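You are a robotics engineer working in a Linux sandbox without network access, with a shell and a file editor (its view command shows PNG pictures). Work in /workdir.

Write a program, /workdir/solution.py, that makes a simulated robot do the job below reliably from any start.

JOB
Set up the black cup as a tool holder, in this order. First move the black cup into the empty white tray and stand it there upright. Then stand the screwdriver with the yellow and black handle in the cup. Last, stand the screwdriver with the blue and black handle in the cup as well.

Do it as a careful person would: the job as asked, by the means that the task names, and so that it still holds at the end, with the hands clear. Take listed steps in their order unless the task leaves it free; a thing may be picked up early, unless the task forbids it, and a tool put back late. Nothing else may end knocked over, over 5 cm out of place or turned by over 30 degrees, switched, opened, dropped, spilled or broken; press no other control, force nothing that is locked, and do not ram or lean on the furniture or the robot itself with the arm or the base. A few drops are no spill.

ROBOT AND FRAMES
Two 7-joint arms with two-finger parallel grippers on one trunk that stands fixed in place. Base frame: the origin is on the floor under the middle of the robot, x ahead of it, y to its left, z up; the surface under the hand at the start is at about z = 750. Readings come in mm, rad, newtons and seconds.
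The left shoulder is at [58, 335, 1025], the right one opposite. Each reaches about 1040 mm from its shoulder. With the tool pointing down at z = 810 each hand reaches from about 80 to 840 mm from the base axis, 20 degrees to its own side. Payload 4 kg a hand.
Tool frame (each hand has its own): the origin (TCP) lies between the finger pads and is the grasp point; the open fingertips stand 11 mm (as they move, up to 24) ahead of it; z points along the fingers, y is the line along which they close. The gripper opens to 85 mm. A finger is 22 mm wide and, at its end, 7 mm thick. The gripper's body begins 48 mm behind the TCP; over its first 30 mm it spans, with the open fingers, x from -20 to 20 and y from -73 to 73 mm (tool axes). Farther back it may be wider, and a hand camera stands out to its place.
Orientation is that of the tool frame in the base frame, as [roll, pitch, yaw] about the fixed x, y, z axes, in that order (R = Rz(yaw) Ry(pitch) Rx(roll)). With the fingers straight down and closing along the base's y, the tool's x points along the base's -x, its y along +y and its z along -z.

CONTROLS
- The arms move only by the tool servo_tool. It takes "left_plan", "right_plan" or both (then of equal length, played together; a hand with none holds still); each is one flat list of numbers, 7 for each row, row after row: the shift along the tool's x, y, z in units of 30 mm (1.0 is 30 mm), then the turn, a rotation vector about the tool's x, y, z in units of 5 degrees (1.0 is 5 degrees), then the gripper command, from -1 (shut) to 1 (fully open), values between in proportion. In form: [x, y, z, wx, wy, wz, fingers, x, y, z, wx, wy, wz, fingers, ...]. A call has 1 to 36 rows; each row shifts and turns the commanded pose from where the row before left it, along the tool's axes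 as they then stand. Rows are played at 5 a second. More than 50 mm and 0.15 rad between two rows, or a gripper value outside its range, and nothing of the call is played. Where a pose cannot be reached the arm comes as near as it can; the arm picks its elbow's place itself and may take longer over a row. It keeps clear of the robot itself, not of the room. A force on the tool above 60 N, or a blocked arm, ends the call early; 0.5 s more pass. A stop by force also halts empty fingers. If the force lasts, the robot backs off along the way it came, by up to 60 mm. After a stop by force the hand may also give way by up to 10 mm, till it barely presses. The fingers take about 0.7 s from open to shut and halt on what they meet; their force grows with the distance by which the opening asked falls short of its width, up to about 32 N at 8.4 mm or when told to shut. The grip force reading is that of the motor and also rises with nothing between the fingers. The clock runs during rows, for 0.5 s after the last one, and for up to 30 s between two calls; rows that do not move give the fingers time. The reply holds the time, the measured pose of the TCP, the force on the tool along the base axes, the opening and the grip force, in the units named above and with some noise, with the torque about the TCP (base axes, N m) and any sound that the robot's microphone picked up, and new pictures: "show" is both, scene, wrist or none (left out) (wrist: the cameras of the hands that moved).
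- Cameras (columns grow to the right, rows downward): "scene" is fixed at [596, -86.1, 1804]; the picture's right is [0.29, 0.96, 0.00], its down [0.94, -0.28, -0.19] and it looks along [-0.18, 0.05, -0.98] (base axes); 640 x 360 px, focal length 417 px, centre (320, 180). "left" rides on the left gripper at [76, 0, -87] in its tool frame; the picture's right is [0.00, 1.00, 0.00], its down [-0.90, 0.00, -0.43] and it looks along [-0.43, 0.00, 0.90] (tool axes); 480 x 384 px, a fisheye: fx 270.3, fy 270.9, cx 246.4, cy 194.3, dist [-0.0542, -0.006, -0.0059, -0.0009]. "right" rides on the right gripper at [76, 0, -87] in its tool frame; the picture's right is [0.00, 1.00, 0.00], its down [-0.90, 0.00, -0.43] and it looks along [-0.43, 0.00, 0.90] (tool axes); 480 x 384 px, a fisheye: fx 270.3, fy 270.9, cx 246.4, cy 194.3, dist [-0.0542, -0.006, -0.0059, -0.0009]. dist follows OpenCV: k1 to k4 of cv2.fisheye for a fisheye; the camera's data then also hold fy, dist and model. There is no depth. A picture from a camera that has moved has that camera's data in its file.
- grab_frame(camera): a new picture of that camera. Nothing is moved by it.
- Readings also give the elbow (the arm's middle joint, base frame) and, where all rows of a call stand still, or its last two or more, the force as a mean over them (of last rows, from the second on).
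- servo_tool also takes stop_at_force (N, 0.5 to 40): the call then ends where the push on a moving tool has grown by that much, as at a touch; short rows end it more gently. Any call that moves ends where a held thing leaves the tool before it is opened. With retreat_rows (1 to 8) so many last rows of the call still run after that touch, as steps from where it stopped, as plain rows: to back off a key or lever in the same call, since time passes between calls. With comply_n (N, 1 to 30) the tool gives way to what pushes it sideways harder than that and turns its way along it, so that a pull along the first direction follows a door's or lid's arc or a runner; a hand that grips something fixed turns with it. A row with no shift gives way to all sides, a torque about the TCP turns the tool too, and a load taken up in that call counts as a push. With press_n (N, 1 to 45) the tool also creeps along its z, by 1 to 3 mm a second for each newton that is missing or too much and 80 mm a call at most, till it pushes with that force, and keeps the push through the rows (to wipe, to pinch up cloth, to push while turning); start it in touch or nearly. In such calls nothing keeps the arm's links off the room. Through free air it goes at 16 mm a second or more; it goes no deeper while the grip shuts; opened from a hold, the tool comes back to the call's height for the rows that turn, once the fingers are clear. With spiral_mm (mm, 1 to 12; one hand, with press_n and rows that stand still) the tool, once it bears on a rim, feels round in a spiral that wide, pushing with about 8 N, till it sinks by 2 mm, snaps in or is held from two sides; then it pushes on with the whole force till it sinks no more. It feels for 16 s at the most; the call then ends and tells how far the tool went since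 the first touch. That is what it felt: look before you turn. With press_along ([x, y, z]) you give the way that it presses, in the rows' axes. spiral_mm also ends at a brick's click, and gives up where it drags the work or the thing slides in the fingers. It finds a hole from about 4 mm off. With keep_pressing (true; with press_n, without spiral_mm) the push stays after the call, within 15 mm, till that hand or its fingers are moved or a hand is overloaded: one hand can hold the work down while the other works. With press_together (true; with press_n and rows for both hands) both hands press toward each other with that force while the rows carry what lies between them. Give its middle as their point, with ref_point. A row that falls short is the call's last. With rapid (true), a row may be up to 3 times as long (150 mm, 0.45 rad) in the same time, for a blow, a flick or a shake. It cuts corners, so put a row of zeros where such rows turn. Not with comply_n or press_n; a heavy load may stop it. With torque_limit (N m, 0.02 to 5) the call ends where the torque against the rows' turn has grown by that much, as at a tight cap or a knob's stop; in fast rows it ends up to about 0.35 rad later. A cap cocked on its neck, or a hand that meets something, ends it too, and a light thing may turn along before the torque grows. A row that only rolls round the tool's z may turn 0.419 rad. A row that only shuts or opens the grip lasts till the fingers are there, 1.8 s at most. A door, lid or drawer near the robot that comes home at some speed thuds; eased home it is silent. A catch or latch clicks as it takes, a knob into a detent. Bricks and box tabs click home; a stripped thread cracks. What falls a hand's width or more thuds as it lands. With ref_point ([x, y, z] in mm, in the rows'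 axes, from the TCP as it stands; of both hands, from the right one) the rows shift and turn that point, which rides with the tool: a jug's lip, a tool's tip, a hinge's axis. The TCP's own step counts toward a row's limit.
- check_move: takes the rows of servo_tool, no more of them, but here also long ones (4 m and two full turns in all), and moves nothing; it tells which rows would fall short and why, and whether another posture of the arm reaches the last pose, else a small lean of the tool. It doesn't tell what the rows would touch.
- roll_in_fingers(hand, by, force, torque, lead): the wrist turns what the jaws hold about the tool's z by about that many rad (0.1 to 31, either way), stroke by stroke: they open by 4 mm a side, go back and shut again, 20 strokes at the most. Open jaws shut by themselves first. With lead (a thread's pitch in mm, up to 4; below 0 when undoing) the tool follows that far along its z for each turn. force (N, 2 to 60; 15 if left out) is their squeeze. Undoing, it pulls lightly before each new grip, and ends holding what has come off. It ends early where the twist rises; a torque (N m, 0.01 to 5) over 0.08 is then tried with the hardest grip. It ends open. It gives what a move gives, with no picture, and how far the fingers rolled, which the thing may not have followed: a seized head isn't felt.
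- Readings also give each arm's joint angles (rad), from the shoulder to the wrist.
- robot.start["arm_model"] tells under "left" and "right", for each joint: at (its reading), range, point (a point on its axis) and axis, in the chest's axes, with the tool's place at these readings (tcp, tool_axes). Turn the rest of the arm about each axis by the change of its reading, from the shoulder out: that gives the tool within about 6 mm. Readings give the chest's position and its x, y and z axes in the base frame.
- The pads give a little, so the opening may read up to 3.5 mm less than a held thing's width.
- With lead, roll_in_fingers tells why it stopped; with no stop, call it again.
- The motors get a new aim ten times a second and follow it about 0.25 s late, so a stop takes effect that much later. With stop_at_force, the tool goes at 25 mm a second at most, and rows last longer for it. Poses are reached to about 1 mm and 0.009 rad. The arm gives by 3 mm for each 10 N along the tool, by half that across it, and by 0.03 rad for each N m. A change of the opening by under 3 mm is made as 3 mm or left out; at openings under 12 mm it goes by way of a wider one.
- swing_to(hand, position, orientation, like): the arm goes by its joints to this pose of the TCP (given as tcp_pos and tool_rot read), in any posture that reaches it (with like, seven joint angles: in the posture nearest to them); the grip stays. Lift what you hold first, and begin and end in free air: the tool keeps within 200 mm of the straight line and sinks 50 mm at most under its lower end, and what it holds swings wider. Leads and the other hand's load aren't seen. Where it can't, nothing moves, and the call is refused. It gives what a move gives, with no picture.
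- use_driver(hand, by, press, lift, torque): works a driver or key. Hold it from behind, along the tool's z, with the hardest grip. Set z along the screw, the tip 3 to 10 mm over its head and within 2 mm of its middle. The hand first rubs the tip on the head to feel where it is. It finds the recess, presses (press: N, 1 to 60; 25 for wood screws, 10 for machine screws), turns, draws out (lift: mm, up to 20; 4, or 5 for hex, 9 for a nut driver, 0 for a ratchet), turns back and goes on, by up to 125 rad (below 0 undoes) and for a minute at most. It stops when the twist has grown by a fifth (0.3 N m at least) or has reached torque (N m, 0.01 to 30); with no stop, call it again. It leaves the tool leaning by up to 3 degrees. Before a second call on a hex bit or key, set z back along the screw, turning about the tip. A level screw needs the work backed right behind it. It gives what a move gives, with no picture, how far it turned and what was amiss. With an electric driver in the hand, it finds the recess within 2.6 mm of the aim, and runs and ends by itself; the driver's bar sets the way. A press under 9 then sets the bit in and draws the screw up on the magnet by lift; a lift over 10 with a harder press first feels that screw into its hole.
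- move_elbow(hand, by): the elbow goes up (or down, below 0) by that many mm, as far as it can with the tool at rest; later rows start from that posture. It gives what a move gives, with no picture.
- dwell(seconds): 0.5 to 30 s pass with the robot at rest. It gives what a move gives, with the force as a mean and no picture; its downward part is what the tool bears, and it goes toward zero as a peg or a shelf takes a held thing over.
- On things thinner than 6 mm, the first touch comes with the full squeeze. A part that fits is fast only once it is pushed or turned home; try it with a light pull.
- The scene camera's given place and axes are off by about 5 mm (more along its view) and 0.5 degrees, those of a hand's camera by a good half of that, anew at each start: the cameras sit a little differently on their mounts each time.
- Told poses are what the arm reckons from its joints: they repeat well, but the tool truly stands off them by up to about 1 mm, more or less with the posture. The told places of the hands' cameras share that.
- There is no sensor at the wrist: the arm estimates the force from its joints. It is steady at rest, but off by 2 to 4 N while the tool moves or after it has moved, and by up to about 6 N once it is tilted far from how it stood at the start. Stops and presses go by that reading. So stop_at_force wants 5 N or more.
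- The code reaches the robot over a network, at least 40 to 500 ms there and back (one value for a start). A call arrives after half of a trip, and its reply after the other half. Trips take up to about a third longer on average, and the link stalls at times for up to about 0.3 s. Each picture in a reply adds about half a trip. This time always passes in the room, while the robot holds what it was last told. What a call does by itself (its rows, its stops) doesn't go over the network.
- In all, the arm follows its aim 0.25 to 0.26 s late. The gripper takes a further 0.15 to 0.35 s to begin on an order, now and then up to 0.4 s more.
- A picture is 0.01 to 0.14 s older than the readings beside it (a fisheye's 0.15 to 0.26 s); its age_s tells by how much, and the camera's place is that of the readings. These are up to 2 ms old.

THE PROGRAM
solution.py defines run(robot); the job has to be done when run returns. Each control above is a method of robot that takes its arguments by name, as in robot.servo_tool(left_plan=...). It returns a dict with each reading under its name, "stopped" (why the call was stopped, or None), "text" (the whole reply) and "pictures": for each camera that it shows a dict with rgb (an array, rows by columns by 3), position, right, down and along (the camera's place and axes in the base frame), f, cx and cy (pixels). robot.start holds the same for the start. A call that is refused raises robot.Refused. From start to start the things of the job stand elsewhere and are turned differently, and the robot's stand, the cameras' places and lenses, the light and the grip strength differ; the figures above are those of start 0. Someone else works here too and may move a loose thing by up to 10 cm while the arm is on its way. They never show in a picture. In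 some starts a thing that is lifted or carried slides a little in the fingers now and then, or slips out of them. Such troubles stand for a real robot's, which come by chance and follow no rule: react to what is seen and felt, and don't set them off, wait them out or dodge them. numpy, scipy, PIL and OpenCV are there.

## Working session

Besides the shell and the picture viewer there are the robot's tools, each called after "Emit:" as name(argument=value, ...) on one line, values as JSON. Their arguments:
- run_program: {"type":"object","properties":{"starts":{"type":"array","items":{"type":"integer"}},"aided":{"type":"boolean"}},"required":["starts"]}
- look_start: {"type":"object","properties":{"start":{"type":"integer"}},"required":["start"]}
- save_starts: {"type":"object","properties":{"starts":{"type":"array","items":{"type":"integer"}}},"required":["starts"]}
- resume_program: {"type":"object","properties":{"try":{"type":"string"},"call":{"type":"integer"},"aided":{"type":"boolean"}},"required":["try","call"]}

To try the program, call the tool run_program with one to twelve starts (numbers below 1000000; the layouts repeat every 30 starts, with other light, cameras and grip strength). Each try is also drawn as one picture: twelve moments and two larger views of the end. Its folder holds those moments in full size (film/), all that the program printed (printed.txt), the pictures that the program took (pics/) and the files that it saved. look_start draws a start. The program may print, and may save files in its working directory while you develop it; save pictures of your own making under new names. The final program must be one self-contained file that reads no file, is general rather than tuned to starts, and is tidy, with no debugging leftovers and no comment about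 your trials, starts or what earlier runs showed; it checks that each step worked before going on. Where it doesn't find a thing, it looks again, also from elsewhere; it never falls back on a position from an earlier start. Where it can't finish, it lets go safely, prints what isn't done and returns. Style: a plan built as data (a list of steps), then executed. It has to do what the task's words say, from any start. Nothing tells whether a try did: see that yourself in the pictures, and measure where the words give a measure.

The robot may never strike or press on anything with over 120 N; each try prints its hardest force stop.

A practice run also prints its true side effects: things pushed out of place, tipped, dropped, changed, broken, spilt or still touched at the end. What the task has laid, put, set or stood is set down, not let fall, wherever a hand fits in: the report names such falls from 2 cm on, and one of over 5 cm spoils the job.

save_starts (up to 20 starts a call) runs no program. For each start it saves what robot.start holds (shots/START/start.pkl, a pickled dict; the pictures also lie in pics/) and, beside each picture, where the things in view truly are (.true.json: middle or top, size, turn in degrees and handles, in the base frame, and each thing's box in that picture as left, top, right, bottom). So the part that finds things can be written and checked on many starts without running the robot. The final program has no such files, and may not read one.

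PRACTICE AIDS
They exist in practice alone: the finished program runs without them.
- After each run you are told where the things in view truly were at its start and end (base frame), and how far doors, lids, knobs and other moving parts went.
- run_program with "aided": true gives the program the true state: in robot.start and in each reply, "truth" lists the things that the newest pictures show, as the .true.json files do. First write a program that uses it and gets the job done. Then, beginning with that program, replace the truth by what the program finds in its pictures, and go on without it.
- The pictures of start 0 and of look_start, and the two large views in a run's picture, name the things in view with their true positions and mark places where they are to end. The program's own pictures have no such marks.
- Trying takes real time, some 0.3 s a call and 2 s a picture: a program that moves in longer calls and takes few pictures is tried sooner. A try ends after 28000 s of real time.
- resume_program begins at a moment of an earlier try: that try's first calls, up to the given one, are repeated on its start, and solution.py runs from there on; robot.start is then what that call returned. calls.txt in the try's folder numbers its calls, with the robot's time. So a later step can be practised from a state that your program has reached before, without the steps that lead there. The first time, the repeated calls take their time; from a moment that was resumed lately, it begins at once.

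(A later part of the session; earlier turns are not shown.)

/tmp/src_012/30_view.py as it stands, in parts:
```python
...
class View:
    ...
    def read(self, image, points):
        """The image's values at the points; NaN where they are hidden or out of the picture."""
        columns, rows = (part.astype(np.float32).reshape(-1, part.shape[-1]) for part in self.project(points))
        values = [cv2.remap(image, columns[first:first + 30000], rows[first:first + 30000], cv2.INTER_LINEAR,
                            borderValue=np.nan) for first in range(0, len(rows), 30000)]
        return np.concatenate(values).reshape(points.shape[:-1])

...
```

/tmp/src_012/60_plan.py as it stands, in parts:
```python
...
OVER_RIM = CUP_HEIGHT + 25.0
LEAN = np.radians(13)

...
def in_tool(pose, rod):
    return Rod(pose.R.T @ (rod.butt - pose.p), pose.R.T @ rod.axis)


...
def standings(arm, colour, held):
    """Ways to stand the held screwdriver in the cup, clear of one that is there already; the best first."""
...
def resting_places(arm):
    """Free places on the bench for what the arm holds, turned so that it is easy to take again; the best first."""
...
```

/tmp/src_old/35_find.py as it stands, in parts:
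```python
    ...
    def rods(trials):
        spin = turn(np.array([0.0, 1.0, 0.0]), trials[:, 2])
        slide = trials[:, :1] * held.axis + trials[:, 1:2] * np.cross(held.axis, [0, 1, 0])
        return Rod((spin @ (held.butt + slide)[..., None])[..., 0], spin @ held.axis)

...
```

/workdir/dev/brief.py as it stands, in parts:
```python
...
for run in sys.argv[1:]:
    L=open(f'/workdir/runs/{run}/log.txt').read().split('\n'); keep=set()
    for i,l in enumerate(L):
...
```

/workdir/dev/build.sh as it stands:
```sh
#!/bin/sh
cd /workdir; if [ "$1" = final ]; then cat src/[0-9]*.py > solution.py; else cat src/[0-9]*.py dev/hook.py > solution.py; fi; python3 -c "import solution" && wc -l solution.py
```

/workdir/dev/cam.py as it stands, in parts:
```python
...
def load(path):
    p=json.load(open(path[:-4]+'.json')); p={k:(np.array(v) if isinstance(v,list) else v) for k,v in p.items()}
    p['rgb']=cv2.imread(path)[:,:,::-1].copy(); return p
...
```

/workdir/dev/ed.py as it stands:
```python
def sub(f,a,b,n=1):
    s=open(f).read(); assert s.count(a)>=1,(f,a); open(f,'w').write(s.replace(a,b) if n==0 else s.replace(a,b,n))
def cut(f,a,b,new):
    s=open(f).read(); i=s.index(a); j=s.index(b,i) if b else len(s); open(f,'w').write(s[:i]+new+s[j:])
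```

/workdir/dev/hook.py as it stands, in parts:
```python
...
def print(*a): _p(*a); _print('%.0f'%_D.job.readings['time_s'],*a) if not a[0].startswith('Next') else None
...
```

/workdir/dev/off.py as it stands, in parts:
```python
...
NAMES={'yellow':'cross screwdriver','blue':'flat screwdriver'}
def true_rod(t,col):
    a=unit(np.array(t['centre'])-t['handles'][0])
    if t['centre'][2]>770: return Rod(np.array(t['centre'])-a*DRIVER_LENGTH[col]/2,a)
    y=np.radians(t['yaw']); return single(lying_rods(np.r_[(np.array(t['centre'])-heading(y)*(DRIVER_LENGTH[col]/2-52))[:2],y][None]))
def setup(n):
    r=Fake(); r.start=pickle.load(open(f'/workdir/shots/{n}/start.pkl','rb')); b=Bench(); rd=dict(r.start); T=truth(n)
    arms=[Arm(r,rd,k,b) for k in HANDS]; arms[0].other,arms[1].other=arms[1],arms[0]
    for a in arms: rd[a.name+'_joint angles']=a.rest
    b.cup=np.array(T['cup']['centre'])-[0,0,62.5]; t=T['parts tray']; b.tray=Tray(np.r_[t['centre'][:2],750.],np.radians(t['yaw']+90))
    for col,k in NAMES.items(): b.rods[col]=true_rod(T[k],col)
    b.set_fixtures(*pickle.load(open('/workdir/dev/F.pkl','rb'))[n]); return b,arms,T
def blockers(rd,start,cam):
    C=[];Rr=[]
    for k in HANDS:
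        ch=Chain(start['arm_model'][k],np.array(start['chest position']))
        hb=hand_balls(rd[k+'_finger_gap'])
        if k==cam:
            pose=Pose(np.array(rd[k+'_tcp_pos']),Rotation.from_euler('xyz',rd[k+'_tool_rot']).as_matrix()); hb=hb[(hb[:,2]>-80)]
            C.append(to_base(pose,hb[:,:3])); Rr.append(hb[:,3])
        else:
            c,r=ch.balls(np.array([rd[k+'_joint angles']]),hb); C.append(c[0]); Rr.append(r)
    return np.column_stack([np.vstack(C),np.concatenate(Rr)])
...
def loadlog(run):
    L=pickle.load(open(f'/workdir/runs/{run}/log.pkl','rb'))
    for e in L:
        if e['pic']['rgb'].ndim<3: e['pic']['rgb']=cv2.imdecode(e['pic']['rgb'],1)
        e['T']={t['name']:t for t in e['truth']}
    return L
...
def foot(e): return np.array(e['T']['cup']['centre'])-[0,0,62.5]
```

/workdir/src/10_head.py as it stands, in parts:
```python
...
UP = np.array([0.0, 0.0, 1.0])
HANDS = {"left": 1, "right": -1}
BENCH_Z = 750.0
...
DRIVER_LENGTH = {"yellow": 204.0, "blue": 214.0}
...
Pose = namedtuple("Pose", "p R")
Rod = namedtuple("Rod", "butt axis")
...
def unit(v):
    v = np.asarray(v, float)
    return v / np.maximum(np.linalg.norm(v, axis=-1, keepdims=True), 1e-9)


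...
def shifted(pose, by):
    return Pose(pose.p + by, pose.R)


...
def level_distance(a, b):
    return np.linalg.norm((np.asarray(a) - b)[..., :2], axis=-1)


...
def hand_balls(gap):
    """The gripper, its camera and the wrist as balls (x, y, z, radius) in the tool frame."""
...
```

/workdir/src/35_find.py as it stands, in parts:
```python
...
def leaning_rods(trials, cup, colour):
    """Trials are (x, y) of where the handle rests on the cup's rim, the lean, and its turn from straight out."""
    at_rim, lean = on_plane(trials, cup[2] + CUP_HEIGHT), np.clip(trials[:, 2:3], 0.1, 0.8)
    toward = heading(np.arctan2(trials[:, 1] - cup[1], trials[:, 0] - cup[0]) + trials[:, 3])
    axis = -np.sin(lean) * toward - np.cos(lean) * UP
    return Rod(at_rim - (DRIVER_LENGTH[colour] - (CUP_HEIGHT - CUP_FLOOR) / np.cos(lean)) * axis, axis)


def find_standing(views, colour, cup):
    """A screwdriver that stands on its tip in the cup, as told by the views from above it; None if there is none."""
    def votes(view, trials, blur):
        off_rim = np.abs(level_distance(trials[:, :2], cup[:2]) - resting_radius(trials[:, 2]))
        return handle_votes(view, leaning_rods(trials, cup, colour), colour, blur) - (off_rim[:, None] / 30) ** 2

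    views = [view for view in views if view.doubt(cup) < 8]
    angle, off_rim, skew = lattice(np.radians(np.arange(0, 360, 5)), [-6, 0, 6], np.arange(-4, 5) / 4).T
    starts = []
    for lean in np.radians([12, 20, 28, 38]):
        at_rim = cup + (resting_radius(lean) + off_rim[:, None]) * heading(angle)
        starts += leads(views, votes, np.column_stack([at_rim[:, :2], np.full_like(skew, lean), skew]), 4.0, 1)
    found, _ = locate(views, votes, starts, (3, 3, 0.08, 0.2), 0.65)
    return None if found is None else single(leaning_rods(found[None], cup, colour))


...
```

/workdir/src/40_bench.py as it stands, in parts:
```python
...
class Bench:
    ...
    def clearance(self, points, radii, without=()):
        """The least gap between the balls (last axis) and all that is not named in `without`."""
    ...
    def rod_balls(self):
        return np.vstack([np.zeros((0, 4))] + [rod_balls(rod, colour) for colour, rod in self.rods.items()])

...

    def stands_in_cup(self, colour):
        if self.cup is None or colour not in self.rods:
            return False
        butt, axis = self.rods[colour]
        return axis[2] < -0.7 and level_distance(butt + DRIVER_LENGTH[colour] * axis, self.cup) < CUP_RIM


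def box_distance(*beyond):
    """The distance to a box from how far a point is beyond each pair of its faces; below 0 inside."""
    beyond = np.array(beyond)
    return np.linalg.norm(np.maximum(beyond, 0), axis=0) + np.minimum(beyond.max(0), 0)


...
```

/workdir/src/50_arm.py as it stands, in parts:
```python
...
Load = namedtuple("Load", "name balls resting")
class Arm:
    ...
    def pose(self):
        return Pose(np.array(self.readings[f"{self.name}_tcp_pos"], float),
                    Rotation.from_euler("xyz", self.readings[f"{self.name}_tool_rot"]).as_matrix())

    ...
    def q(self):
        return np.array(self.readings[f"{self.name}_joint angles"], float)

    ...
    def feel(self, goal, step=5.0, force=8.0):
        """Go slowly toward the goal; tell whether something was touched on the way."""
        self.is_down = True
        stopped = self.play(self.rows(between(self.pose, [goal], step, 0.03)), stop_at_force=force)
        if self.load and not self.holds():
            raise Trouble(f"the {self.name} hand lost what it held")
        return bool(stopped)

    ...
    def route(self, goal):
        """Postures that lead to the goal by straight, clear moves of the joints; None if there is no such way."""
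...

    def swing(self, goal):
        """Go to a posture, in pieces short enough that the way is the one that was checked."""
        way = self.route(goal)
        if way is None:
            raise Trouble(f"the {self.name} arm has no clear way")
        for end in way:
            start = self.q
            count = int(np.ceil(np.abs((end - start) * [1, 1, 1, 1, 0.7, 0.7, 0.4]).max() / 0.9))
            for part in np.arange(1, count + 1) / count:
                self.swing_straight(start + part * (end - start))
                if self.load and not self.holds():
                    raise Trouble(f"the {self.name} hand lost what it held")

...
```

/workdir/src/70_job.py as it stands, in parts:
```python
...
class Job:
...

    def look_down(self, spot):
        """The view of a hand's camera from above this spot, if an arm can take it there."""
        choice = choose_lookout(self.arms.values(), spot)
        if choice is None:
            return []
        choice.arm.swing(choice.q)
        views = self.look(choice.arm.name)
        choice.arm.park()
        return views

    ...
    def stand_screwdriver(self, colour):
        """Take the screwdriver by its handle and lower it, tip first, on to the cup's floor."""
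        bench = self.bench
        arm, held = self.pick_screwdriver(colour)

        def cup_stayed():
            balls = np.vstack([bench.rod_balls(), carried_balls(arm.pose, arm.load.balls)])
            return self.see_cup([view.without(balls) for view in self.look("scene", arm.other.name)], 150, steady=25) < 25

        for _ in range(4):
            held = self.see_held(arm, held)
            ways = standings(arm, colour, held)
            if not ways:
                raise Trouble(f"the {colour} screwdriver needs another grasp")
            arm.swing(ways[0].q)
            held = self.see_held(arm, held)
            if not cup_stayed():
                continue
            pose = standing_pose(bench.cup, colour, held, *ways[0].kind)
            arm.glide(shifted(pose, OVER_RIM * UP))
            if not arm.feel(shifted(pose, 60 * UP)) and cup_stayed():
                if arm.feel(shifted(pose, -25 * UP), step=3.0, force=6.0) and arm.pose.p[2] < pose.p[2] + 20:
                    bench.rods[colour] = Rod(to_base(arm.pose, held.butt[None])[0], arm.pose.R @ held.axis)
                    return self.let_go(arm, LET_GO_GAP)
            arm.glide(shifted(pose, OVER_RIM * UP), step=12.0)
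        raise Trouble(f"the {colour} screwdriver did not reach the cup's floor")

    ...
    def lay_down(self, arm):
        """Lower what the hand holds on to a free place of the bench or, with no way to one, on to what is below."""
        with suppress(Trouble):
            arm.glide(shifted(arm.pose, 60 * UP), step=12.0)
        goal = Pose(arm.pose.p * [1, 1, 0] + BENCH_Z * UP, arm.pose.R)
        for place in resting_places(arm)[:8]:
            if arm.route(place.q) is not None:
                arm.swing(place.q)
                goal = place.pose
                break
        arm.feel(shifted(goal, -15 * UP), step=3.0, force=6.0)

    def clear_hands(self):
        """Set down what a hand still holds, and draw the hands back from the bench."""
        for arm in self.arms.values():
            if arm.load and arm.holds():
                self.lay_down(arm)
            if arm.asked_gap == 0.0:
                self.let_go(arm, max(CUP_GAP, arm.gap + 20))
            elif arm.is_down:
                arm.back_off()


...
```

View /tmp/v.png

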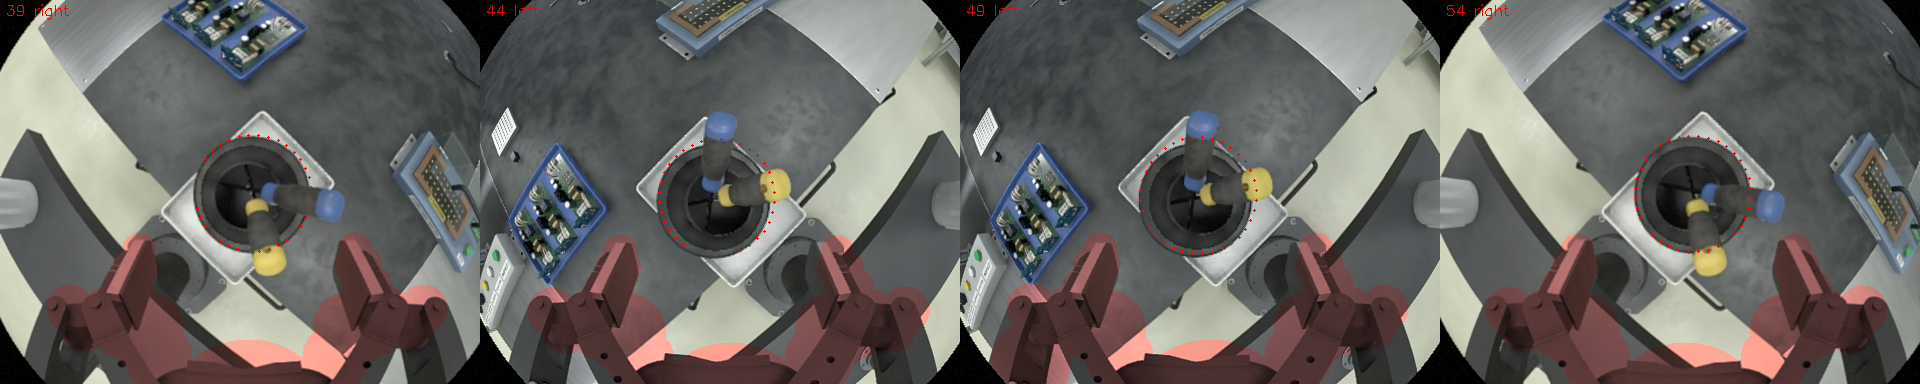

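```bash
cd /workdir; cat > /tmp/a5.py <<'E'
exec(open('/workdir/dev/off.py').read())
import re
def trod(t,col):
    a=unit(np.array(t['centre'])-t['handles'][0]); return Rod(np.array(t['centre'])-a*DRIVER_LENGTH[col]/2,a)
for r in sorted(glob.glob('/workdir/runs/01[1-9]_*')):
    if len(sys.argv)>1 and r.split('/')[-1][:3] not in sys.argv[1:]: continue
    L=pickle.load(open(r+'/log.pkl','rb')); txt=open(r+'/log.txt').read().split('\n')
    for e in L: e['T']={t['name']:t for t in e['truth']}
    for i,e in enumerate(L[:-1]):
        if e['tag']=='cup_stayed' and L[i+1]['tag']=='survey':
            hand=[h for h in HANDS if e['load'][h]][0]; col=e['load'][hand][0]
            lg=[l for l in txt if 'let_go' in l and float(l.split()[0])>e['rd']['time_s']][0]
            p=np.array(re.search(r'\[(.*)\]',lg).group(1).split(),float)
            rod=trod(e['T'][NAMES[col]],col); rod=Rod(rod.butt+p-e['rd'][hand+'_tcp_pos'],rod.axis); c=foot(e)
            nx=[x for x in L[i:] if x['tag']=='look_down']
            if not nx: continue
            nx=nx[0]; end=trod(nx['T'][NAMES[col]],col); fin=trod(L[-1]['T'][NAMES[col]],col)
            at=rod.butt+rod.axis*(c[2]+125-rod.butt[2])/rod.axis[2]; tip=rod.butt+rod.axis*DRIVER_LENGTH[col]
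            ang=lambda v:np.degrees(np.arctan2(v[1],v[0])); w=lambda a:(a+180)%360-180; lean=lambda r:np.degrees(np.arccos(-r.axis[2]))
            R=Rotation.from_euler('xyz',e['rd'][hand+'_tool_rot']).as_matrix()
            print(r.split('/')[-1][2:].replace('_start',':'),col[0],'gap %3.0f lean %2.0f skew %3.0f tipz %2.0f roll %2.0f -> lean %2.0f turned %4.0f cupmove %2.0f | end %2.0f'%(48.2-level_distance(at,c),lean(rod),w(ang(-rod.axis)-ang(at-c)),tip[2]-c[2]-3,np.degrees(np.arcsin(abs(R[:,1]@unit((at-c)*[1,1,0])))),lean(end),w(ang(end.butt-c)-ang(rod.butt-c)),level_distance(foot(nx),c),lean(fin)),'***' if lean(fin)>25 else '')
E
python3 /tmp/a5.py
```

```text
1:10 y gap   4 lean 15 skew   0 tipz  3 roll  2 -> lean 17 turned    1 cupmove  0 | end 17 
1:11 y gap  -2 lean 15 skew   5 tipz  4 roll  3 -> lean 16 turned   -1 cupmove  2 | end 15 
1:11 b gap   5 lean  9 skew  27 tipz  0 roll 23 -> lean 14 turned   -5 cupmove  0 | end 14 
1:12 y gap -393 lean 13 skew -31 tipz -145 roll 54 -> lean 90 turned    2 cupmove  0 | end 15 
1:12 y gap   5 lean 16 skew   2 tipz  4 roll 24 -> lean 15 turned   -1 cupmove  0 | end 15 
1:13 y gap  -2 lean 15 skew  -3 tipz  3 roll  0 -> lean 16 turned    1 cupmove  3 | end 15 
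1:13 b gap   8 lean 16 skew  -9 tipz  4 roll 31 -> lean 20 turned   -2 cupmove  0 | end 20 
1:14 y gap   7 lean 16 skew  -1 tipz  5 roll  1 -> lean 18 turned    0 cupmove  1 | end 18 
1:14 b gap   1 lean 16 skew   0 tipz  3 roll  0 -> lean 16 turned    1 cupmove  0 | end 16 
1:16 y gap   5 lean 17 skew   6 tipz  5 roll  5 -> lean 41 turned    3 cupmove  0 | end 41 ***
1:17 y gap   1 lean  7 skew  21 tipz -1 roll 53 -> lean  9 turned    2 cupmove  0 | end 11 
1:17 b gap  -1 lean 15 skew   0 tipz  4 roll 26 -> lean 14 turned    1 cupmove  4 | end 14 
1:18 y gap   3 lean 14 skew  -5 tipz  4 roll  1 -> lean 14 turned   -1 cupmove  0 | end 15 
1:18 b gap  13 lean 14 skew  29 tipz  2 roll 52 -> lean 24 turned   24 cupmove  1 | end 24 
2:10 y gap  -3 lean 16 skew  -4 tipz  4 roll  1 -> lean 17 turned   -0 cupmove  3 | end 17 
2:10 b gap   1 lean 14 skew  -5 tipz  3 roll 55 -> lean 13 turned   -0 cupmove  2 | end 13 
2:12 y gap  -0 lean 15 skew   2 tipz  4 roll  4 -> lean 16 turned   -0 cupmove  1 | end 17 
2:12 b gap   1 lean 12 skew  -2 tipz  3 roll 31 -> lean 12 turned   -0 cupmove  1 | end 12 
2:16 y gap   9 lean 16 skew  -2 tipz  4 roll  0 -> lean 42 turned    2 cupmove  0 | end 42 ***
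2:16 b gap   9 lean 15 skew   0 tipz  4 roll  4 -> lean 18 turned    2 cupmove  0 | end 18 
2:19 y gap   1 lean 16 skew  -4 tipz  4 roll  4 -> lean 15 turned   -0 cupmove  0 | end 14 
2:19 b gap  -7 lean  9 skew -25 tipz  1 roll 22 -> lean  8 turned    1 cupmove  5 | end  8 
2:20 y gap   6 lean 16 skew  -3 tipz  3 roll  1 -> lean 20 turned   -1 cupmove  0 | end 20 
2:20 b gap   7 lean 16 skew   8 tipz  4 roll  6 -> lean 18 turned    4 cupmove  0 | end 18 
2:21 y gap   2 lean 16 skew   8 tipz  4 roll  1 -> lean 15 turned   -0 cupmove  0 | end 15 
2:21 b gap   4 lean 10 skew   5 tipz  0 roll 22 -> lean 12 turned   -1 cupmove  0 | end 12 
2:29 y gap   3 lean 16 skew  -1 tipz  4 roll  4 -> lean 16 turned   -0 cupmove  0 | end 16 
2:29 b gap  -3 lean 12 skew  40 tipz  2 roll 56 -> lean 12 turned    1 cupmove  2 | end 12 
3:22 y gap   7 lean 16 skew   8 tipz  4 roll  3 -> lean 18 turned   -1 cupmove  0 | end 18 
3:22 b gap   5 lean 16 skew  -3 tipz  3 roll 29 -> lean 18 turned   -0 cupmove  0 | end 18 
3:23 y gap   5 lean 14 skew  -7 tipz  2 roll  3 -> lean 18 turned    2 cupmove  0 | end 41 ***
3:23 b gap  -1 lean 15 skew  -0 tipz 17 roll  4 -> lean 37 turned -171 cupmove  2 | end 37 ***
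3:24 y gap   1 lean 15 skew   8 tipz  3 roll  3 -> lean 16 turned    0 cupmove  0 | end 16 
3:24 b gap  -3 lean 14 skew   9 tipz  1 roll 77 -> lean 14 turned   -1 cupmove  4 | end 14 
3:25 y gap   5 lean 16 skew  -4 tipz  5 roll  4 -> lean 17 turned   -1 cupmove  0 | end 17 
3:25 b gap   3 lean 15 skew   1 tipz  3 roll 24 -> lean 16 turned    0 cupmove  0 | end 16 
3:26 y gap   5 lean 16 skew   1 tipz  4 roll  1 -> lean 41 turned    3 cupmove  1 | end 41 ***
3:26 b gap  -2 lean 10 skew  23 tipz  1 roll  6 -> lean 10 turned   -1 cupmove  1 | end 10 
3:27 y gap   3 lean 15 skew -20 tipz  3 roll  8 -> lean 19 turned   -8 cupmove  0 | end 19 
3:27 b gap   3 lean 14 skew -12 tipz  4 roll 30 -> lean 15 turned   -0 cupmove  0 | end 15 
3:28 y gap   4 lean 16 skew  -8 tipz  4 roll  3 -> lean 17 turned    0 cupmove  0 | end 18 
3:28 b gap   9 lean 16 skew   8 tipz  4 roll 34 -> lean 20 turned    2 cupmove  0 | end 20 
3:30 y gap   3 lean 15 skew  -7 tipz  4 roll  2 -> lean 16 turned   -1 cupmove  0 | end 17 
3:30 b gap   7 lean 16 skew  -6 tipz  3 roll  6 -> lean 18 turned   -0 cupmove  0 | end 18 
3:31 y gap   5 lean 16 skew   2 tipz  4 roll  2 -> lean 17 turned    1 cupmove  0 | end 17 
3:31 b gap   3 lean 15 skew  -5 tipz  4 roll 29 -> lean 15 turned   -0 cupmove  0 | end 15 
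3:32 y gap   2 lean 16 skew  -6 tipz  5 roll  1 -> lean 16 turned   -0 cupmove  0 | end 16 
3:32 b gap   6 lean 16 skew   7 tipz  4 roll 28 -> lean 17 turned   -0 cupmove  0 | end 17 
3:33 y gap  -1 lean 16 skew  -5 tipz  4 roll  8 -> lean 16 turned   -0 cupmove  1 | end 16 
3:33 b gap   3 lean 15 skew  -5 tipz  3 roll 26 -> lean 16 turned   -0 cupmove  0 | end 16 
3:34 y gap  -0 lean 15 skew   4 tipz  3 roll  4 -> lean 15 turned    1 cupmove  1 | end 15 
3:34 b gap   6 lean 14 skew -16 tipz  3 roll 58 -> lean 16 turned    3 cupmove  0 | end 16 
```

```bash
cd /workdir; cat > /tmp/e.py <<'E'
exec(open('/workdir/dev/ed.py').read())
sub('/workdir/src/60_plan.py','LEAN = np.radians(13)','LEAN = np.radians(10)')
f='/workdir/src/35_find.py'
sub(f,'np.clip(trials[:, 2:3], 0.1, 0.8)','np.clip(trials[:, 2:3], 0.05, 0.73)')
sub(f,'for lean in np.radians([12, 20, 28, 38]):','for lean in np.radians([10, 18, 28, 39]):')
f='/workdir/src/40_bench.py'
cut(f,'    def stands_in_cup','def box_distance','''    def stands_in_cup(self, colour):
        return colour in self.rods and self.rods[colour].axis[2] < -0.7


''')
E
python3 /tmp/e.py; grep -n "" runs/013_start33/log.txt | sed -n '50,66p' | sed 's/  */ /g' | cut -c1-160
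cat > /tmp/a6.py <<'E'
exec(open('/workdir/dev/off.py').read())
L=loadlog('013_start33'); e=L[36]
b,arms,T=setup(33); arms[0].readings.update(e['rd']); b.cup=foot(e); b.rods={'yellow':true_rod(e['T']['cross screwdriver'],'yellow')}
a=arms[0]; held=in_tool(a.pose,true_rod(e['T']['flat screwdriver'],'blue')); a.load=Load('blue',rod_balls(held,'blue'),None)
print(e['tester'],b.tester)
W=standings(a,'blue',held); balls=np.vstack([hand_balls(32),a.load.balls])
np.set_printoptions(precision=2)
print(a.q,a.clearance(a.q[None],balls))
for w in W[:8]:
    r=a.route(w.q); print(round(w.cost,2),np.degrees(w.kind),w.q,a.clearance(w.q[None],balls),None if r is None else len(r))
E
python3 /tmp/a6.py
```

```text
50: 188.6 #70 servo_tool left [548.2 254.1 780. ] gap 56.5 F [0.9, -1.1, -0.1] 
51: 195.6 find_slide assumed (-36 0 -4 30°) slide 0 true (-39 2 1 26°) [pic 24, 0.2s]
52: 201.7 find_slide assumed (-36 0 -4 30°) slide 1 true (-37 1 -3 28°) [pic 25, 0.1s]
53: 201.7 find_cup [534.5 -34.4 754. ] err [ 7.5 -2.4] v0.74 [pic 27, 0.2s]
54: 203.2 #80 servo_tool left [522. -77.9 985.8] gap 33.5 F [2.1, 0.5, 0.6] 
55: 207.6 find_cup [529.9 -33.9 754. ] err [ 2.9 -1.9] v0.78 [pic 29, 0.5s]
56: 207.6 #83 servo_tool left [522.3 -78.1 928.3] gap 33.5 F [0.5, 2.7, 1.9] stopped in row 22 (left hand): the force on the tool changed by as muc 
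57: 213.2 let_go left [522.3 -78.1 928.3] yellow
58: 213.2 TRUTH cross screwdriver [522.0, -75.0, 859.0] yaw 80.0 tilt 75
59: 222.7 find_cup [530.1 -36. 750. ] err [ 3.1 -3. ] v0.75 [pic 32, 1.9s]
60: 222.7 find_tray [521.2 -32.1 750. ] err [-1.8 -4.1] [pic 32, 2.6s]
61: 239.7 find_cup [533.9 -35.8 750. ] err [ 6.9 -2.8] v0.80 [pic 33, 2.8s]
62: 239.7 find_tray [527.2 -31. 750. ] err [ 4.2 -3. ] [pic 33, 6.4s]
63: 239.7 find_standing yellow [ 521.7 -104. 955.5] v0.71 err [ 4.3 -3. -2. ] 2° [pic 33, 1.1s]
64: 239.7 find_standing blue None [pic 33, 0.3s]
65: 239.7 find_lying blue [ 476.8 -341. 766.8] v0.87 err [ 2.8 -5. 1.8] 3° [pic 33, 13.5s]
66: 239.7 Next: stand the blue and black screwdriver in the cup.
[ 782. -304.] [ 782. -308.]
[ 1.28  1.21  0.23  0.55  0.53  1.16 -1.38] [33.44]
0.64 [30. 10.  0.] [0.92 0.61 0.03 1.06 0.63 1.39 1.65] [44.72] 3
0.68 [60. 10. 30.] [0.92 0.49 0.01 1.29 0.69 1.26 1.5 ] [44.72] 3
0.71 [75. 10. 30.] [0.95 0.59 0.03 1.12 0.66 1.49 1.33] [44.72] 4
0.74 [45. 10. 30.] [ 0.86  0.4  -0.01  1.43  0.68  1.03  1.72] [44.72] None
0.84 [15. 10.  0.] [0.88 0.52 0.01 1.22 0.63 1.18 1.83] [44.72] None
0.85 [30. 10. 30.] [ 0.76  0.34 -0.04  1.52  0.6   0.82  2.01] [44.72] None
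1.02 [90. 10. 30.] [0.96 0.71 0.05 0.9  0.62 1.72 1.19] [44.72] 4
1.07 [45. 10.  0.] [0.92 0.72 0.05 0.87 0.61 1.62 1.5 ] [44.72] 3
```

```bash
cd /workdir; cat > /tmp/e.py <<'E'
exec(open('/workdir/dev/ed.py').read())
f='/workdir/src/50_arm.py'
sub(f,'''    def swing(self, goal):''','''    def first_in_reach(self, choices):
        """The first of these choices to whose posture there is a clear way; None if there is none."""
        return next((choice for choice in choices[:8] if self.route(choice.q) is not None), None)

    def swing(self, goal):''')
sub(f,"(80, 1)","(140, 1)")
f='/workdir/src/70_job.py'
cut(f,'''        goal = Pose(arm.pose.p * [1, 1, 0]''','''    def clear_hands''','''        place = arm.first_in_reach(resting_places(arm))
        if place:
            arm.swing(place.q)
        goal = place.pose if place else shifted(arm.pose, (BENCH_Z - arm.pose.p[2]) * UP)
        arm.feel(shifted(goal, -15 * UP), step=3.0, force=6.0)

''')
sub(f,'''            ways = standings(arm, colour, held)
            if not ways:
''','''            way = arm.first_in_reach(standings(arm, colour, held))
            if way is None:
''')
sub(f,"ways[0].q","way.q"); sub(f,"*ways[0].kind","*way.kind")
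E
python3 /tmp/e.py; python3 /tmp/a6.py; dev/build.sh
```

```text
[ 782. -304.] [ 782. -308.]
[ 1.28  1.21  0.23  0.55  0.53  1.16 -1.38] [33.44]
0.64 [30. 10.  0.] [0.92 0.61 0.03 1.06 0.63 1.39 1.65] [44.72] None
0.68 [60. 10. 30.] [0.92 0.49 0.01 1.29 0.69 1.26 1.5 ] [44.72] None
0.71 [75. 10. 30.] [0.95 0.59 0.03 1.12 0.66 1.49 1.33] [44.72] None
0.74 [45. 10. 30.] [ 0.86  0.4  -0.01  1.43  0.68  1.03  1.72] [44.72] None
0.84 [15. 10.  0.] [0.88 0.52 0.01 1.22 0.63 1.18 1.83] [44.72] None
0.85 [30. 10. 30.] [ 0.76  0.34 -0.04  1.52  0.6   0.82  2.01] [44.72] None
1.02 [90. 10. 30.] [0.96 0.71 0.05 0.9  0.62 1.72 1.19] [44.72] None
1.07 [45. 10.  0.] [0.92 0.72 0.05 0.87 0.61 1.62 1.5 ] [44.72] None
1388 solution.py
```

Emit:
run_program(starts=[35,36,37,38,39,40,41,42,43,44,45,46], aided=true)

```text
start 35: the program ran to its end; ended at 274 s after 113 calls; force stops 0; side effects: none; picture: runs/014_start35/film.png
truly, at the start (base frame, mm): cup middle [737.0, -115.0, 813.0], turned 124.0 degrees; parts tray middle [492.0, -88.0, 765.0], turned -177.0 degrees; cross screwdriver middle [546.0, 330.0, 765.0], turned 82.0 degrees; flat screwdriver middle [554.0, -350.0, 765.0], turned -127.0 degrees; power board middle [716.0, 132.0, 781.0], turned -90.0 degrees; power board middle [716.0, 205.0, 781.0], turned -92.0 degrees; plug-in relay middle [734.0, 194.0, 771.0], turned -92.0 degrees; board tray middle [716.0, 205.0, 761.0], turned -90.0 degrees; power board middle [716.0, 278.0, 781.0], turned -89.0 degrees
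truly, at the end (base frame, mm): cup middle [494.0, -89.0, 817.0], turned 142.0 degrees; parts tray middle [492.0, -88.0, 765.0], turned -177.0 degrees; cross screwdriver middle [527.0, -115.0, 859.0], turned 139.0 degrees; flat screwdriver middle [466.0, -58.0, 864.0], turned -49.0 degrees
truly, parts that move: inspect button slides from 0 (shut) to 3 (open) mm: -0 at the start, -0 to -0 on the way, -0 at the end; tester hood turns from 0 (shut) to 92 (open) degrees: -0 at the start, -0 to -0 on the way, -0 at the end; test button slides from 0 (shut) to 3 (open) mm: -0 at the start, -0 to -0 on the way, -0 at the end; tool drawer slides from 0 (shut) to 380 (open) mm: 0 at the start, 0 to 0 on the way, 0 at the end; read code button slides from 0 (shut) to 3 (open) mm: -0 at the start, -0 to -0 on the way, -0 at the end; calibrate button slides from 0 (shut) to 3 (open) mm: -0 at the start, -0 to -0 on the way, -0 at the end; blue bar lamp switch turns from -35 (shut) to 35 (open) degrees: 35 at the start, 35 to 35 on the way, 35 at the end; stock cupboard door turns from 0 (shut) to 110 (open) degrees: 0 at the start, 0 to 0 on the way, 0 at the end
274 The job is done.

start 36: the program ran to its end; ended at 384 s after 133 calls; force stops 0; side effects: none; picture: runs/014_start36/film.png
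truly, at the start (base frame, mm): cup middle [991.0, -70.0, 813.0], turned 97.0 degrees; parts tray middle [616.0, 3.0, 765.0], turned 1.0 degrees; cross screwdriver middle [527.0, 434.0, 765.0], turned 42.0 degrees; flat screwdriver middle [576.0, -348.0, 765.0], turned 24.0 degrees
truly, at the end (base frame, mm): cup middle [613.0, -2.0, 817.0], turned 133.0 degrees; parts tray middle [616.0, 3.0, 765.0], turned 1.0 degrees; cross screwdriver middle [609.0, 39.0, 859.0], turned -90.0 degrees; flat screwdriver middle [639.0, -48.0, 877.0], turned 109.0 degrees
truly, parts that move: tester hood turns from 0 (shut) to 92 (open) degrees: -0 at the start, -0 to -0 on the way, -0 at the end; back belt switch turns from -50 (shut) to 50 (open) degrees: 0 at the start, 0 to 0 on the way, 0 at the end; test button slides from 0 (shut) to 3 (open) mm: -0 at the start, -0 to -0 on the way, -0 at the end; belt speed dial turns from -90 (shut) to 90 (open) degrees: 0 at the start, 0 to 0 on the way, 0 at the end; main switch turns from 0 (shut) to 90 (open) degrees: 90 at the start, 90 to 90 on the way, 90 at the end; sliding clamp rail slides from 0 (shut) to 14 (open) mm: -0 at the start, -0 to -0 on the way, -0 at the end; front belt switch turns from -50 (shut) to 50 (open) degrees: 0 at the start, 0 to 0 on the way, 0 at the end; clamp switch turns from -35 (shut) to 35 (open) degrees: -35 at the start, -35 to -35 on the way, -35 at the end
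164 Trouble: the yellow screwdriver has moved.
384 The job is done.

start 37: the program ran to its end; ended at 298 s after 114 calls; force stops 0; side effects: none; picture: runs/014_start37/film.png
truly, at the start (base frame, mm): cup middle [977.0, 74.0, 813.0], turned -31.0 degrees; parts tray middle [618.0, 40.0, 765.0], turned 86.0 degrees; cross screwdriver middle [676.0, 328.0, 765.0], turned -69.0 degrees; flat screwdriver middle [578.0, -321.0, 765.0], turned 80.0 degrees; tester hood middle [773.0, -215.0, 837.0], turned to -0.0 degrees (shut 0.0, open 92.0)
truly, at the end (base frame, mm): cup middle [615.0, 37.0, 817.0], turned -63.0 degrees; parts tray middle [618.0, 40.0, 765.0], turned 86.0 degrees; cross screwdriver middle [653.0, 58.0, 860.0], turned -141.0 degrees; flat screwdriver middle [622.0, -5.0, 865.0], turned 114.0 degrees
truly, parts that move: tester hood turns from 0 (shut) to 92 (open) degrees: -0 at the start, -0 to -0 on the way, -0 at the end; test button slides from 0 (shut) to 3 (open) mm: -0 at the start, -0 to -0 on the way, -0 at the end; inspect button slides from 0 (shut) to 3 (open) mm: -0 at the start, -0 to -0 on the way, -0 at the end; read code button slides from 0 (shut) to 3 (open) mm: -0 at the start, -0 to -0 on the way, -0 at the end; calibrate button slides from 0 (shut) to 3 (open) mm: -0 at the start, -0 to -0 on the way, -0 at the end; blue bar lamp switch turns from -35 (shut) to 35 (open) degrees: 35 at the start, 35 to 35 on the way, 35 at the end; tool drawer slides from 0 (shut) to 380 (open) mm: 0 at the start, 0 to 0 on the way, 0 at the end; ring light dial turns from -100 (shut) to 100 (open) degrees: 100 at the start, 100 to 100 on the way, 100 at the end
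298 The job is done.

start 38: the program ran to its end; ended at 317 s after 115 calls; force stops 0; side effects: none; picture: runs/014_start38/film.png
truly, at the start (base frame, mm): cup middle [918.0, -22.0, 813.0], turned -82.0 degrees; parts tray middle [503.0, 15.0, 765.0], turned 20.0 degrees; cross screwdriver middle [549.0, 267.0, 765.0], turned -116.0 degrees; flat screwdriver middle [571.0, -266.0, 765.0], turned -133.0 degrees
truly, at the end (base frame, mm): cup middle [503.0, 15.0, 817.0], turned -49.0 degrees; parts tray middle [503.0, 15.0, 765.0], turned 20.0 degrees; cross screwdriver middle [542.0, 34.0, 860.0], turned -150.0 degrees; flat screwdriver middle [466.0, -12.0, 865.0], turned 46.0 degrees
truly, parts that move: tester hood turns from 0 (shut) to 92 (open) degrees: -0 at the start, -0 to -0 on the way, -0 at the end; test button slides from 0 (shut) to 3 (open) mm: -0 at the start, -0 to -0 on the way, -0 at the end; belt speed dial turns from -90 (shut) to 90 (open) degrees: 0 at the start, 0 to 0 on the way, 0 at the end; main switch turns from 0 (shut) to 90 (open) degrees: 90 at the start, 90 to 90 on the way, 90 at the end; sliding clamp rail slides from 0 (shut) to 14 (open) mm: -0 at the start, -0 to -0 on the way, -0 at the end; tool drawer slides from 0 (shut) to 380 (open) mm: 0 at the start, 0 to 0 on the way, 0 at the end; inspect button slides from 0 (shut) to 3 (open) mm: -0 at the start, -0 to -0 on the way, -0 at the end; read code button slides from 0 (shut) to 3 (open) mm: -0 at the start, -0 to -0 on the way, -0 at the end
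316 The job is done.

start 39: the program ran to its end; ended at 362 s after 132 calls; force stops 0; side effects: none; picture: runs/014_start39/film.png
truly, at the start (base frame, mm): cup middle [938.0, -23.0, 813.0], turned -88.0 degrees; parts tray middle [514.0, -70.0, 765.0], turned 72.0 degrees; cross screwdriver middle [435.0, 299.0, 765.0], turned 66.0 degrees; flat screwdriver middle [476.0, -486.0, 765.0], turned -98.0 degrees; tester hood middle [723.0, -265.0, 837.0], turned to -0.0 degrees (shut 0.0, open 92.0)
truly, at the end (base frame, mm): cup middle [514.0, -70.0, 817.0], turned -51.0 degrees; parts tray middle [514.0, -70.0, 765.0], turned 72.0 degrees; cross screwdriver middle [501.0, -29.0, 860.0], turned -76.0 degrees; flat screwdriver middle [531.0, -111.0, 865.0], turned 79.0 degrees
truly, parts that move: tester hood turns from 0 (shut) to 92 (open) degrees: -0 at the start, -0 to -0 on the way, -0 at the end; inspect button slides from 0 (shut) to 3 (open) mm: -0 at the start, -0 to -0 on the way, -0 at the end; test button slides from 0 (shut) to 3 (open) mm: -0 at the start, -0 to -0 on the way, -0 at the end; back belt switch turns from -50 (shut) to 50 (open) degrees: 0 at the start, 0 to 0 on the way, 0 at the end; belt speed dial turns from -90 (shut) to 90 (open) degrees: 0 at the start, 0 to 0 on the way, 0 at the end; main switch turns from 0 (shut) to 90 (open) degrees: 90 at the start, 90 to 90 on the way, 90 at the end; tool drawer slides from 0 (shut) to 380 (open) mm: 0 at the start, 0 to 0 on the way, 0 at the end; read code button slides from 0 (shut) to 3 (open) mm: -0 at the start, -0 to -0 on the way, -0 at the end
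243 Trouble: the blue screwdriver has moved.
362 The job is done.

start 40: the program ran to its end; ended at 108 s after 32 calls; force stops 0; side effects: none; picture: runs/014_start40/film.png
truly, at the start (base frame, mm): cup middle [991.0, 29.0, 813.0], turned 57.0 degrees; parts tray middle [600.0, 2.0, 765.0], turned -90.0 degrees; cross screwdriver middle [474.0, 311.0, 765.0], turned -93.0 degrees; flat screwdriver middle [626.0, -184.0, 765.0], turned -138.0 degrees; tester hood middle [773.0, -215.0, 837.0], turned to -0.0 degrees (shut 0.0, open 92.0)
truly, at the end (base frame, mm): cup middle [1002.0, 40.0, 813.0], turned 53.0 degrees; parts tray middle [600.0, 2.0, 765.0], turned -90.0 degrees; cross screwdriver middle [474.0, 311.0, 765.0], turned -93.0 degrees; flat screwdriver middle [626.0, -184.0, 765.0], turned -138.0 degrees
truly, parts that move: tester hood turns from 0 (shut) to 92 (open) degrees: -0 at the start, -0 to -0 on the way, -0 at the end; test button slides from 0 (shut) to 3 (open) mm: -0 at the start, -0 to -0 on the way, -0 at the end; inspect button slides from 0 (shut) to 3 (open) mm: -0 at the start, -0 to -0 on the way, -0 at the end; read code button slides from 0 (shut) to 3 (open) mm: -0 at the start, -0 to -0 on the way, -0 at the end; calibrate button slides from 0 (shut) to 3 (open) mm: -0 at the start, -0 to -0 on the way, -0 at the end; blue bar lamp switch turns from -35 (shut) to 35 (open) degrees: 35 at the start, 35 to 35 on the way, 35 at the end
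84 Trouble: the tray is out of the hand's reach.
94 Trouble: the left hand lost what it held.
98 Trouble: the left hand did not arrive (out of reach).
100 Trouble: the left hand did not arrive (out of reach).
101 Trouble: the left hand did not arrive (out of reach).
102 Trouble: the left hand did not arrive (out of reach).
103 Trouble: the left hand did not arrive (out of reach).
104 Trouble: the left hand did not arrive (out of reach).
105 Trouble: the left hand did not arrive (out of reach).
106 Trouble: the left hand did not arrive (out of reach).
108 Trouble: the left hand did not arrive (out of reach).
108 Not done: stand the black cup in the white tray; stand the yellow and black screwdriver in the cup; stand the blue and black screwdriver in the cup.

start 41: the program ran to its end; ended at 475 s after 151 calls; force stops 0; side effects: none; picture: runs/014_start41/film.png
truly, at the start (base frame, mm): cup middle [904.0, -15.0, 813.0], turned 18.0 degrees; parts tray middle [598.0, -43.0, 765.0], turned -75.0 degrees; cross screwdriver middle [547.0, 262.0, 765.0], turned 103.0 degrees; flat screwdriver middle [521.0, -297.0, 765.0], turned 100.0 degrees; tester hood middle [723.0, -315.0, 837.0], turned to -0.0 degrees (shut 0.0, open 92.0)
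truly, at the end (base frame, mm): cup middle [601.0, -51.0, 817.0], turned 40.0 degrees; parts tray middle [598.0, -43.0, 765.0], turned -75.0 degrees; cross screwdriver middle [629.0, -85.0, 860.0], turned 132.0 degrees; flat screwdriver middle [567.0, -26.0, 865.0], turned -48.0 degrees
truly, parts that move: tester hood turns from 0 (shut) to 92 (open) degrees: -0 at the start, -0 to -0 on the way, -0 at the end; inspect button slides from 0 (shut) to 3 (open) mm: -0 at the start, -0 to -0 on the way, -0 at the end; read code button slides from 0 (shut) to 3 (open) mm: -0 at the start, -0 to -0 on the way, -0 at the end; calibrate button slides from 0 (shut) to 3 (open) mm: -0 at the start, -0 to -0 on the way, -0 at the end; test button slides from 0 (shut) to 3 (open) mm: -0 at the start, -0 to -0 on the way, -0 at the end; tool drawer slides from 0 (shut) to 380 (open) mm: 0 at the start, 0 to 0 on the way, 0 at the end; blue bar lamp switch turns from -35 (shut) to 35 (open) degrees: 35 at the start, 35 to 35 on the way, 35 at the end; ring light dial turns from -100 (shut) to 100 (open) degrees: 100 at the start, 100 to 100 on the way, 100 at the end
164 Trouble: the yellow screwdriver has moved.
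333 Trouble: the right hand did not arrive (stopped in row 6 (right hand): the held thing left the tool; the commanded pose is now the measured one).
475 The job is done.

start 42: the program ran to its end; ended at 282 s after 112 calls; force stops 0; side effects: none; picture: runs/014_start42/film.png
truly, at the start (base frame, mm): cup middle [824.0, -16.0, 813.0], turned -126.0 degrees; parts tray middle [527.0, -94.0, 765.0], turned 107.0 degrees; cross screwdriver middle [473.0, 273.0, 765.0], turned -136.0 degrees; flat screwdriver middle [610.0, -373.0, 765.0], turned 83.0 degrees; tester hood middle [723.0, -215.0, 837.0], turned to -0.0 degrees (shut 0.0, open 92.0)
truly, at the end (base frame, mm): cup middle [528.0, -94.0, 817.0], turned -145.0 degrees; parts tray middle [527.0, -94.0, 765.0], turned 107.0 degrees; cross screwdriver middle [560.0, -123.0, 860.0], turned 140.0 degrees; flat screwdriver middle [555.0, -61.0, 865.0], turned -147.0 degrees
truly, parts that move: tester hood turns from 0 (shut) to 92 (open) degrees: -0 at the start, -0 to -0 on the way, -0 at the end; inspect button slides from 0 (shut) to 3 (open) mm: -0 at the start, -0 to -0 on the way, -0 at the end; test button slides from 0 (shut) to 3 (open) mm: -0 at the start, -0 to -0 on the way, -0 at the end; read code button slides from 0 (shut) to 3 (open) mm: -0 at the start, -0 to -0 on the way, -0 at the end; calibrate button slides from 0 (shut) to 3 (open) mm: -0 at the start, -0 to -0 on the way, -0 at the end; blue bar lamp switch turns from -35 (shut) to 35 (open) degrees: 35 at the start, 35 to 35 on the way, 35 at the end; tool drawer slides from 0 (shut) to 380 (open) mm: 0 at the start, 0 to 0 on the way, 0 at the end; stock cupboard door turns from 0 (shut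) to 110 (open) degrees: 0 at the start, 0 to 0 on the way, 0 at the end
282 The job is done.

start 43: the program ran to its end; ended at 385 s after 137 calls; force stops 0; side effects: none; picture: runs/014_start43/film.png
truly, at the start (base frame, mm): cup middle [906.0, -81.0, 813.0], turned 173.0 degrees; parts tray middle [481.0, -143.0, 765.0], turned -163.0 degrees; cross screwdriver middle [582.0, 266.0, 765.0], turned 93.0 degrees; flat screwdriver middle [483.0, -504.0, 765.0], turned 45.0 degrees
truly, at the end (base frame, mm): cup middle [470.0, -129.0, 817.0], turned -151.0 degrees; parts tray middle [481.0, -143.0, 765.0], turned -163.0 degrees; cross screwdriver middle [501.0, -157.0, 859.0], turned 147.0 degrees; flat screwdriver middle [441.0, -99.0, 864.0], turned -51.0 degrees
truly, parts that move: inspect button slides from 0 (shut) to 3 (open) mm: -0 at the start, -0 to -0 on the way, -0 at the end; tester hood turns from 0 (shut) to 92 (open) degrees: -0 at the start, -0 to -0 on the way, -0 at the end; test button slides from 0 (shut) to 3 (open) mm: -0 at the start, -0 to -0 on the way, -0 at the end; back belt switch turns from -50 (shut) to 50 (open) degrees: 0 at the start, 0 to 0 on the way, 0 at the end; belt speed dial turns from -90 (shut) to 90 (open) degrees: 0 at the start, 0 to 0 on the way, 0 at the end; tool drawer slides from 0 (shut) to 380 (open) mm: 0 at the start, 0 to 0 on the way, 0 at the end; read code button slides from 0 (shut) to 3 (open) mm: -0 at the start, -0 to -0 on the way, -0 at the end; calibrate button slides from 0 (shut) to 3 (open) mm: -0 at the start, -0 to -0 on the way, -0 at the end
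260 Trouble: the right arm was stopped (stopped (right hand): the held thing left the tool; the commanded pose is now the measured one).
384 The job is done.

start 44: the program ran to its end; ended at 330 s after 135 calls; force stops 0; side effects: none; picture: runs/014_start44/film.png
truly, at the start (base frame, mm): cup middle [948.0, -84.0, 813.0], turned 11.0 degrees; parts tray middle [526.0, -151.0, 765.0], turned -129.0 degrees; cross screwdriver middle [560.0, 123.0, 765.0], turned 28.0 degrees; flat screwdriver middle [567.0, -467.0, 765.0], turned -40.0 degrees; power board middle [815.0, 144.0, 781.0], turned -90.0 degrees
truly, at the end (base frame, mm): cup middle [526.0, -157.0, 817.0], turned 48.0 degrees; parts tray middle [526.0, -151.0, 765.0], turned -129.0 degrees; cross screwdriver middle [560.0, -182.0, 859.0], turned 132.0 degrees; flat screwdriver middle [524.0, -179.0, 842.0], turned 112.0 degrees
truly, parts that move: inspect button slides from 0 (shut) to 3 (open) mm: -0 at the start, -0 to -0 on the way, -0 at the end; tester hood turns from 0 (shut) to 92 (open) degrees: -0 at the start, -0 to -0 on the way, -0 at the end; test button slides from 0 (shut) to 3 (open) mm: -0 at the start, -0 to -0 on the way, -0 at the end; back belt switch turns from -50 (shut) to 50 (open) degrees: 0 at the start, 0 to 0 on the way, 0 at the end; belt speed dial turns from -90 (shut) to 90 (open) degrees: 0 at the start, 0 to 0 on the way, 0 at the end; tool drawer slides from 0 (shut) to 380 (open) mm: 0 at the start, 0 to 0 on the way, 0 at the end; read code button slides from 0 (shut) to 3 (open) mm: -0 at the start, -0 to -0 on the way, -0 at the end; calibrate button slides from 0 (shut) to 3 (open) mm: -0 at the start, -0 to -0 on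 the way, -0 at the end
228 Trouble: the blue screwdriver has moved.
330 The job is done.

start 45: the program ran to its end; ended at 336 s after 129 calls; force stops 0; side effects: none; picture: runs/014_start45/film.png
truly, at the start (base frame, mm): cup middle [857.0, -94.0, 813.0], turned 179.0 degrees; parts tray middle [317.0, 31.0, 765.0], turned -34.0 degrees; cross screwdriver middle [354.0, 324.0, 765.0], turned 74.0 degrees; flat screwdriver middle [340.0, -228.0, 765.0], turned 70.0 degrees; tester hood middle [573.0, -215.0, 837.0], turned to -0.0 degrees (shut 0.0, open 92.0); test button middle [555.0, -360.0, 794.0], slid to -0.0 (shut 0.0, open 3.0); power board middle [702.0, 232.0, 781.0], turned -90.0 degrees
truly, at the end (base frame, mm): cup middle [315.0, 34.0, 817.0], turned -132.0 degrees; parts tray middle [317.0, 31.0, 765.0], turned -34.0 degrees; cross screwdriver middle [282.0, 63.0, 860.0], turned -50.0 degrees; flat screwdriver middle [350.0, 61.0, 863.0], turned -134.0 degrees
truly, parts that move: tester hood turns from 0 (shut) to 92 (open) degrees: -0 at the start, -0 to -0 on the way, -0 at the end; test button slides from 0 (shut) to 3 (open) mm: -0 at the start, -0 to -0 on the way, -0 at the end; inspect button slides from 0 (shut) to 3 (open) mm: -0 at the start, -0 to -0 on the way, -0 at the end; read code button slides from 0 (shut) to 3 (open) mm: -0 at the start, -0 to -0 on the way, -0 at the end; sliding clamp rail slides from 0 (shut) to 14 (open) mm: -0 at the start, -0 to -0 on the way, -0 at the end; tool drawer slides from 0 (shut) to 380 (open) mm: 0 at the start, 0 to 0 on the way, 0 at the end; calibrate button slides from 0 (shut) to 3 (open) mm: -0 at the start, -0 to -0 on the way, -0 at the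 end; belt speed dial turns from -90 (shut) to 90 (open) degrees: 0 at the start, 0 to 0 on the way, 0 at the end
224 Trouble: the left hand did not arrive (out of reach).
336 The job is done.

start 46: the program ran to its end; ended at 399 s after 132 calls; force stops 0; side effects: none; picture: runs/014_start46/film.png
truly, at the start (base frame, mm): cup middle [980.0, -74.0, 813.0], turned 135.0 degrees; parts tray middle [595.0, -50.0, 765.0], turned -90.0 degrees; cross screwdriver middle [602.0, 241.0, 765.0], turned 169.0 degrees; flat screwdriver middle [599.0, -471.0, 765.0], turned 68.0 degrees
truly, at the end (base frame, mm): cup middle [596.0, -48.0, 817.0], turned 168.0 degrees; parts tray middle [595.0, -50.0, 765.0], turned -90.0 degrees; cross screwdriver middle [634.0, -67.0, 859.0], turned 149.0 degrees; flat screwdriver middle [567.0, -17.0, 865.0], turned -50.0 degrees
truly, parts that move: inspect button slides from 0 (shut) to 3 (open) mm: -0 at the start, -0 to -0 on the way, -0 at the end; read code button slides from 0 (shut) to 3 (open) mm: -0 at the start, -0 to -0 on the way, -0 at the end; calibrate button slides from 0 (shut) to 3 (open) mm: -0 at the start, -0 to -0 on the way, -0 at the end; tester hood turns from 0 (shut) to 92 (open) degrees: -0 at the start, -0 to -0 on the way, -0 at the end; test button slides from 0 (shut) to 3 (open) mm: -0 at the start, -0 to -0 on the way, -0 at the end; tool drawer slides from 0 (shut) to 380 (open) mm: 0 at the start, 0 to 0 on the way, 0 at the end; blue bar lamp switch turns from -35 (shut) to 35 (open) degrees: 35 at the start, 35 to 35 on the way, 35 at the end; ring light dial turns from -100 (shut) to 100 (open) degrees: 100 at the start, 100 to 100 on the way, 100 at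 the end
262 Trouble: the blue screwdriver has moved.
398 The job is done.
```

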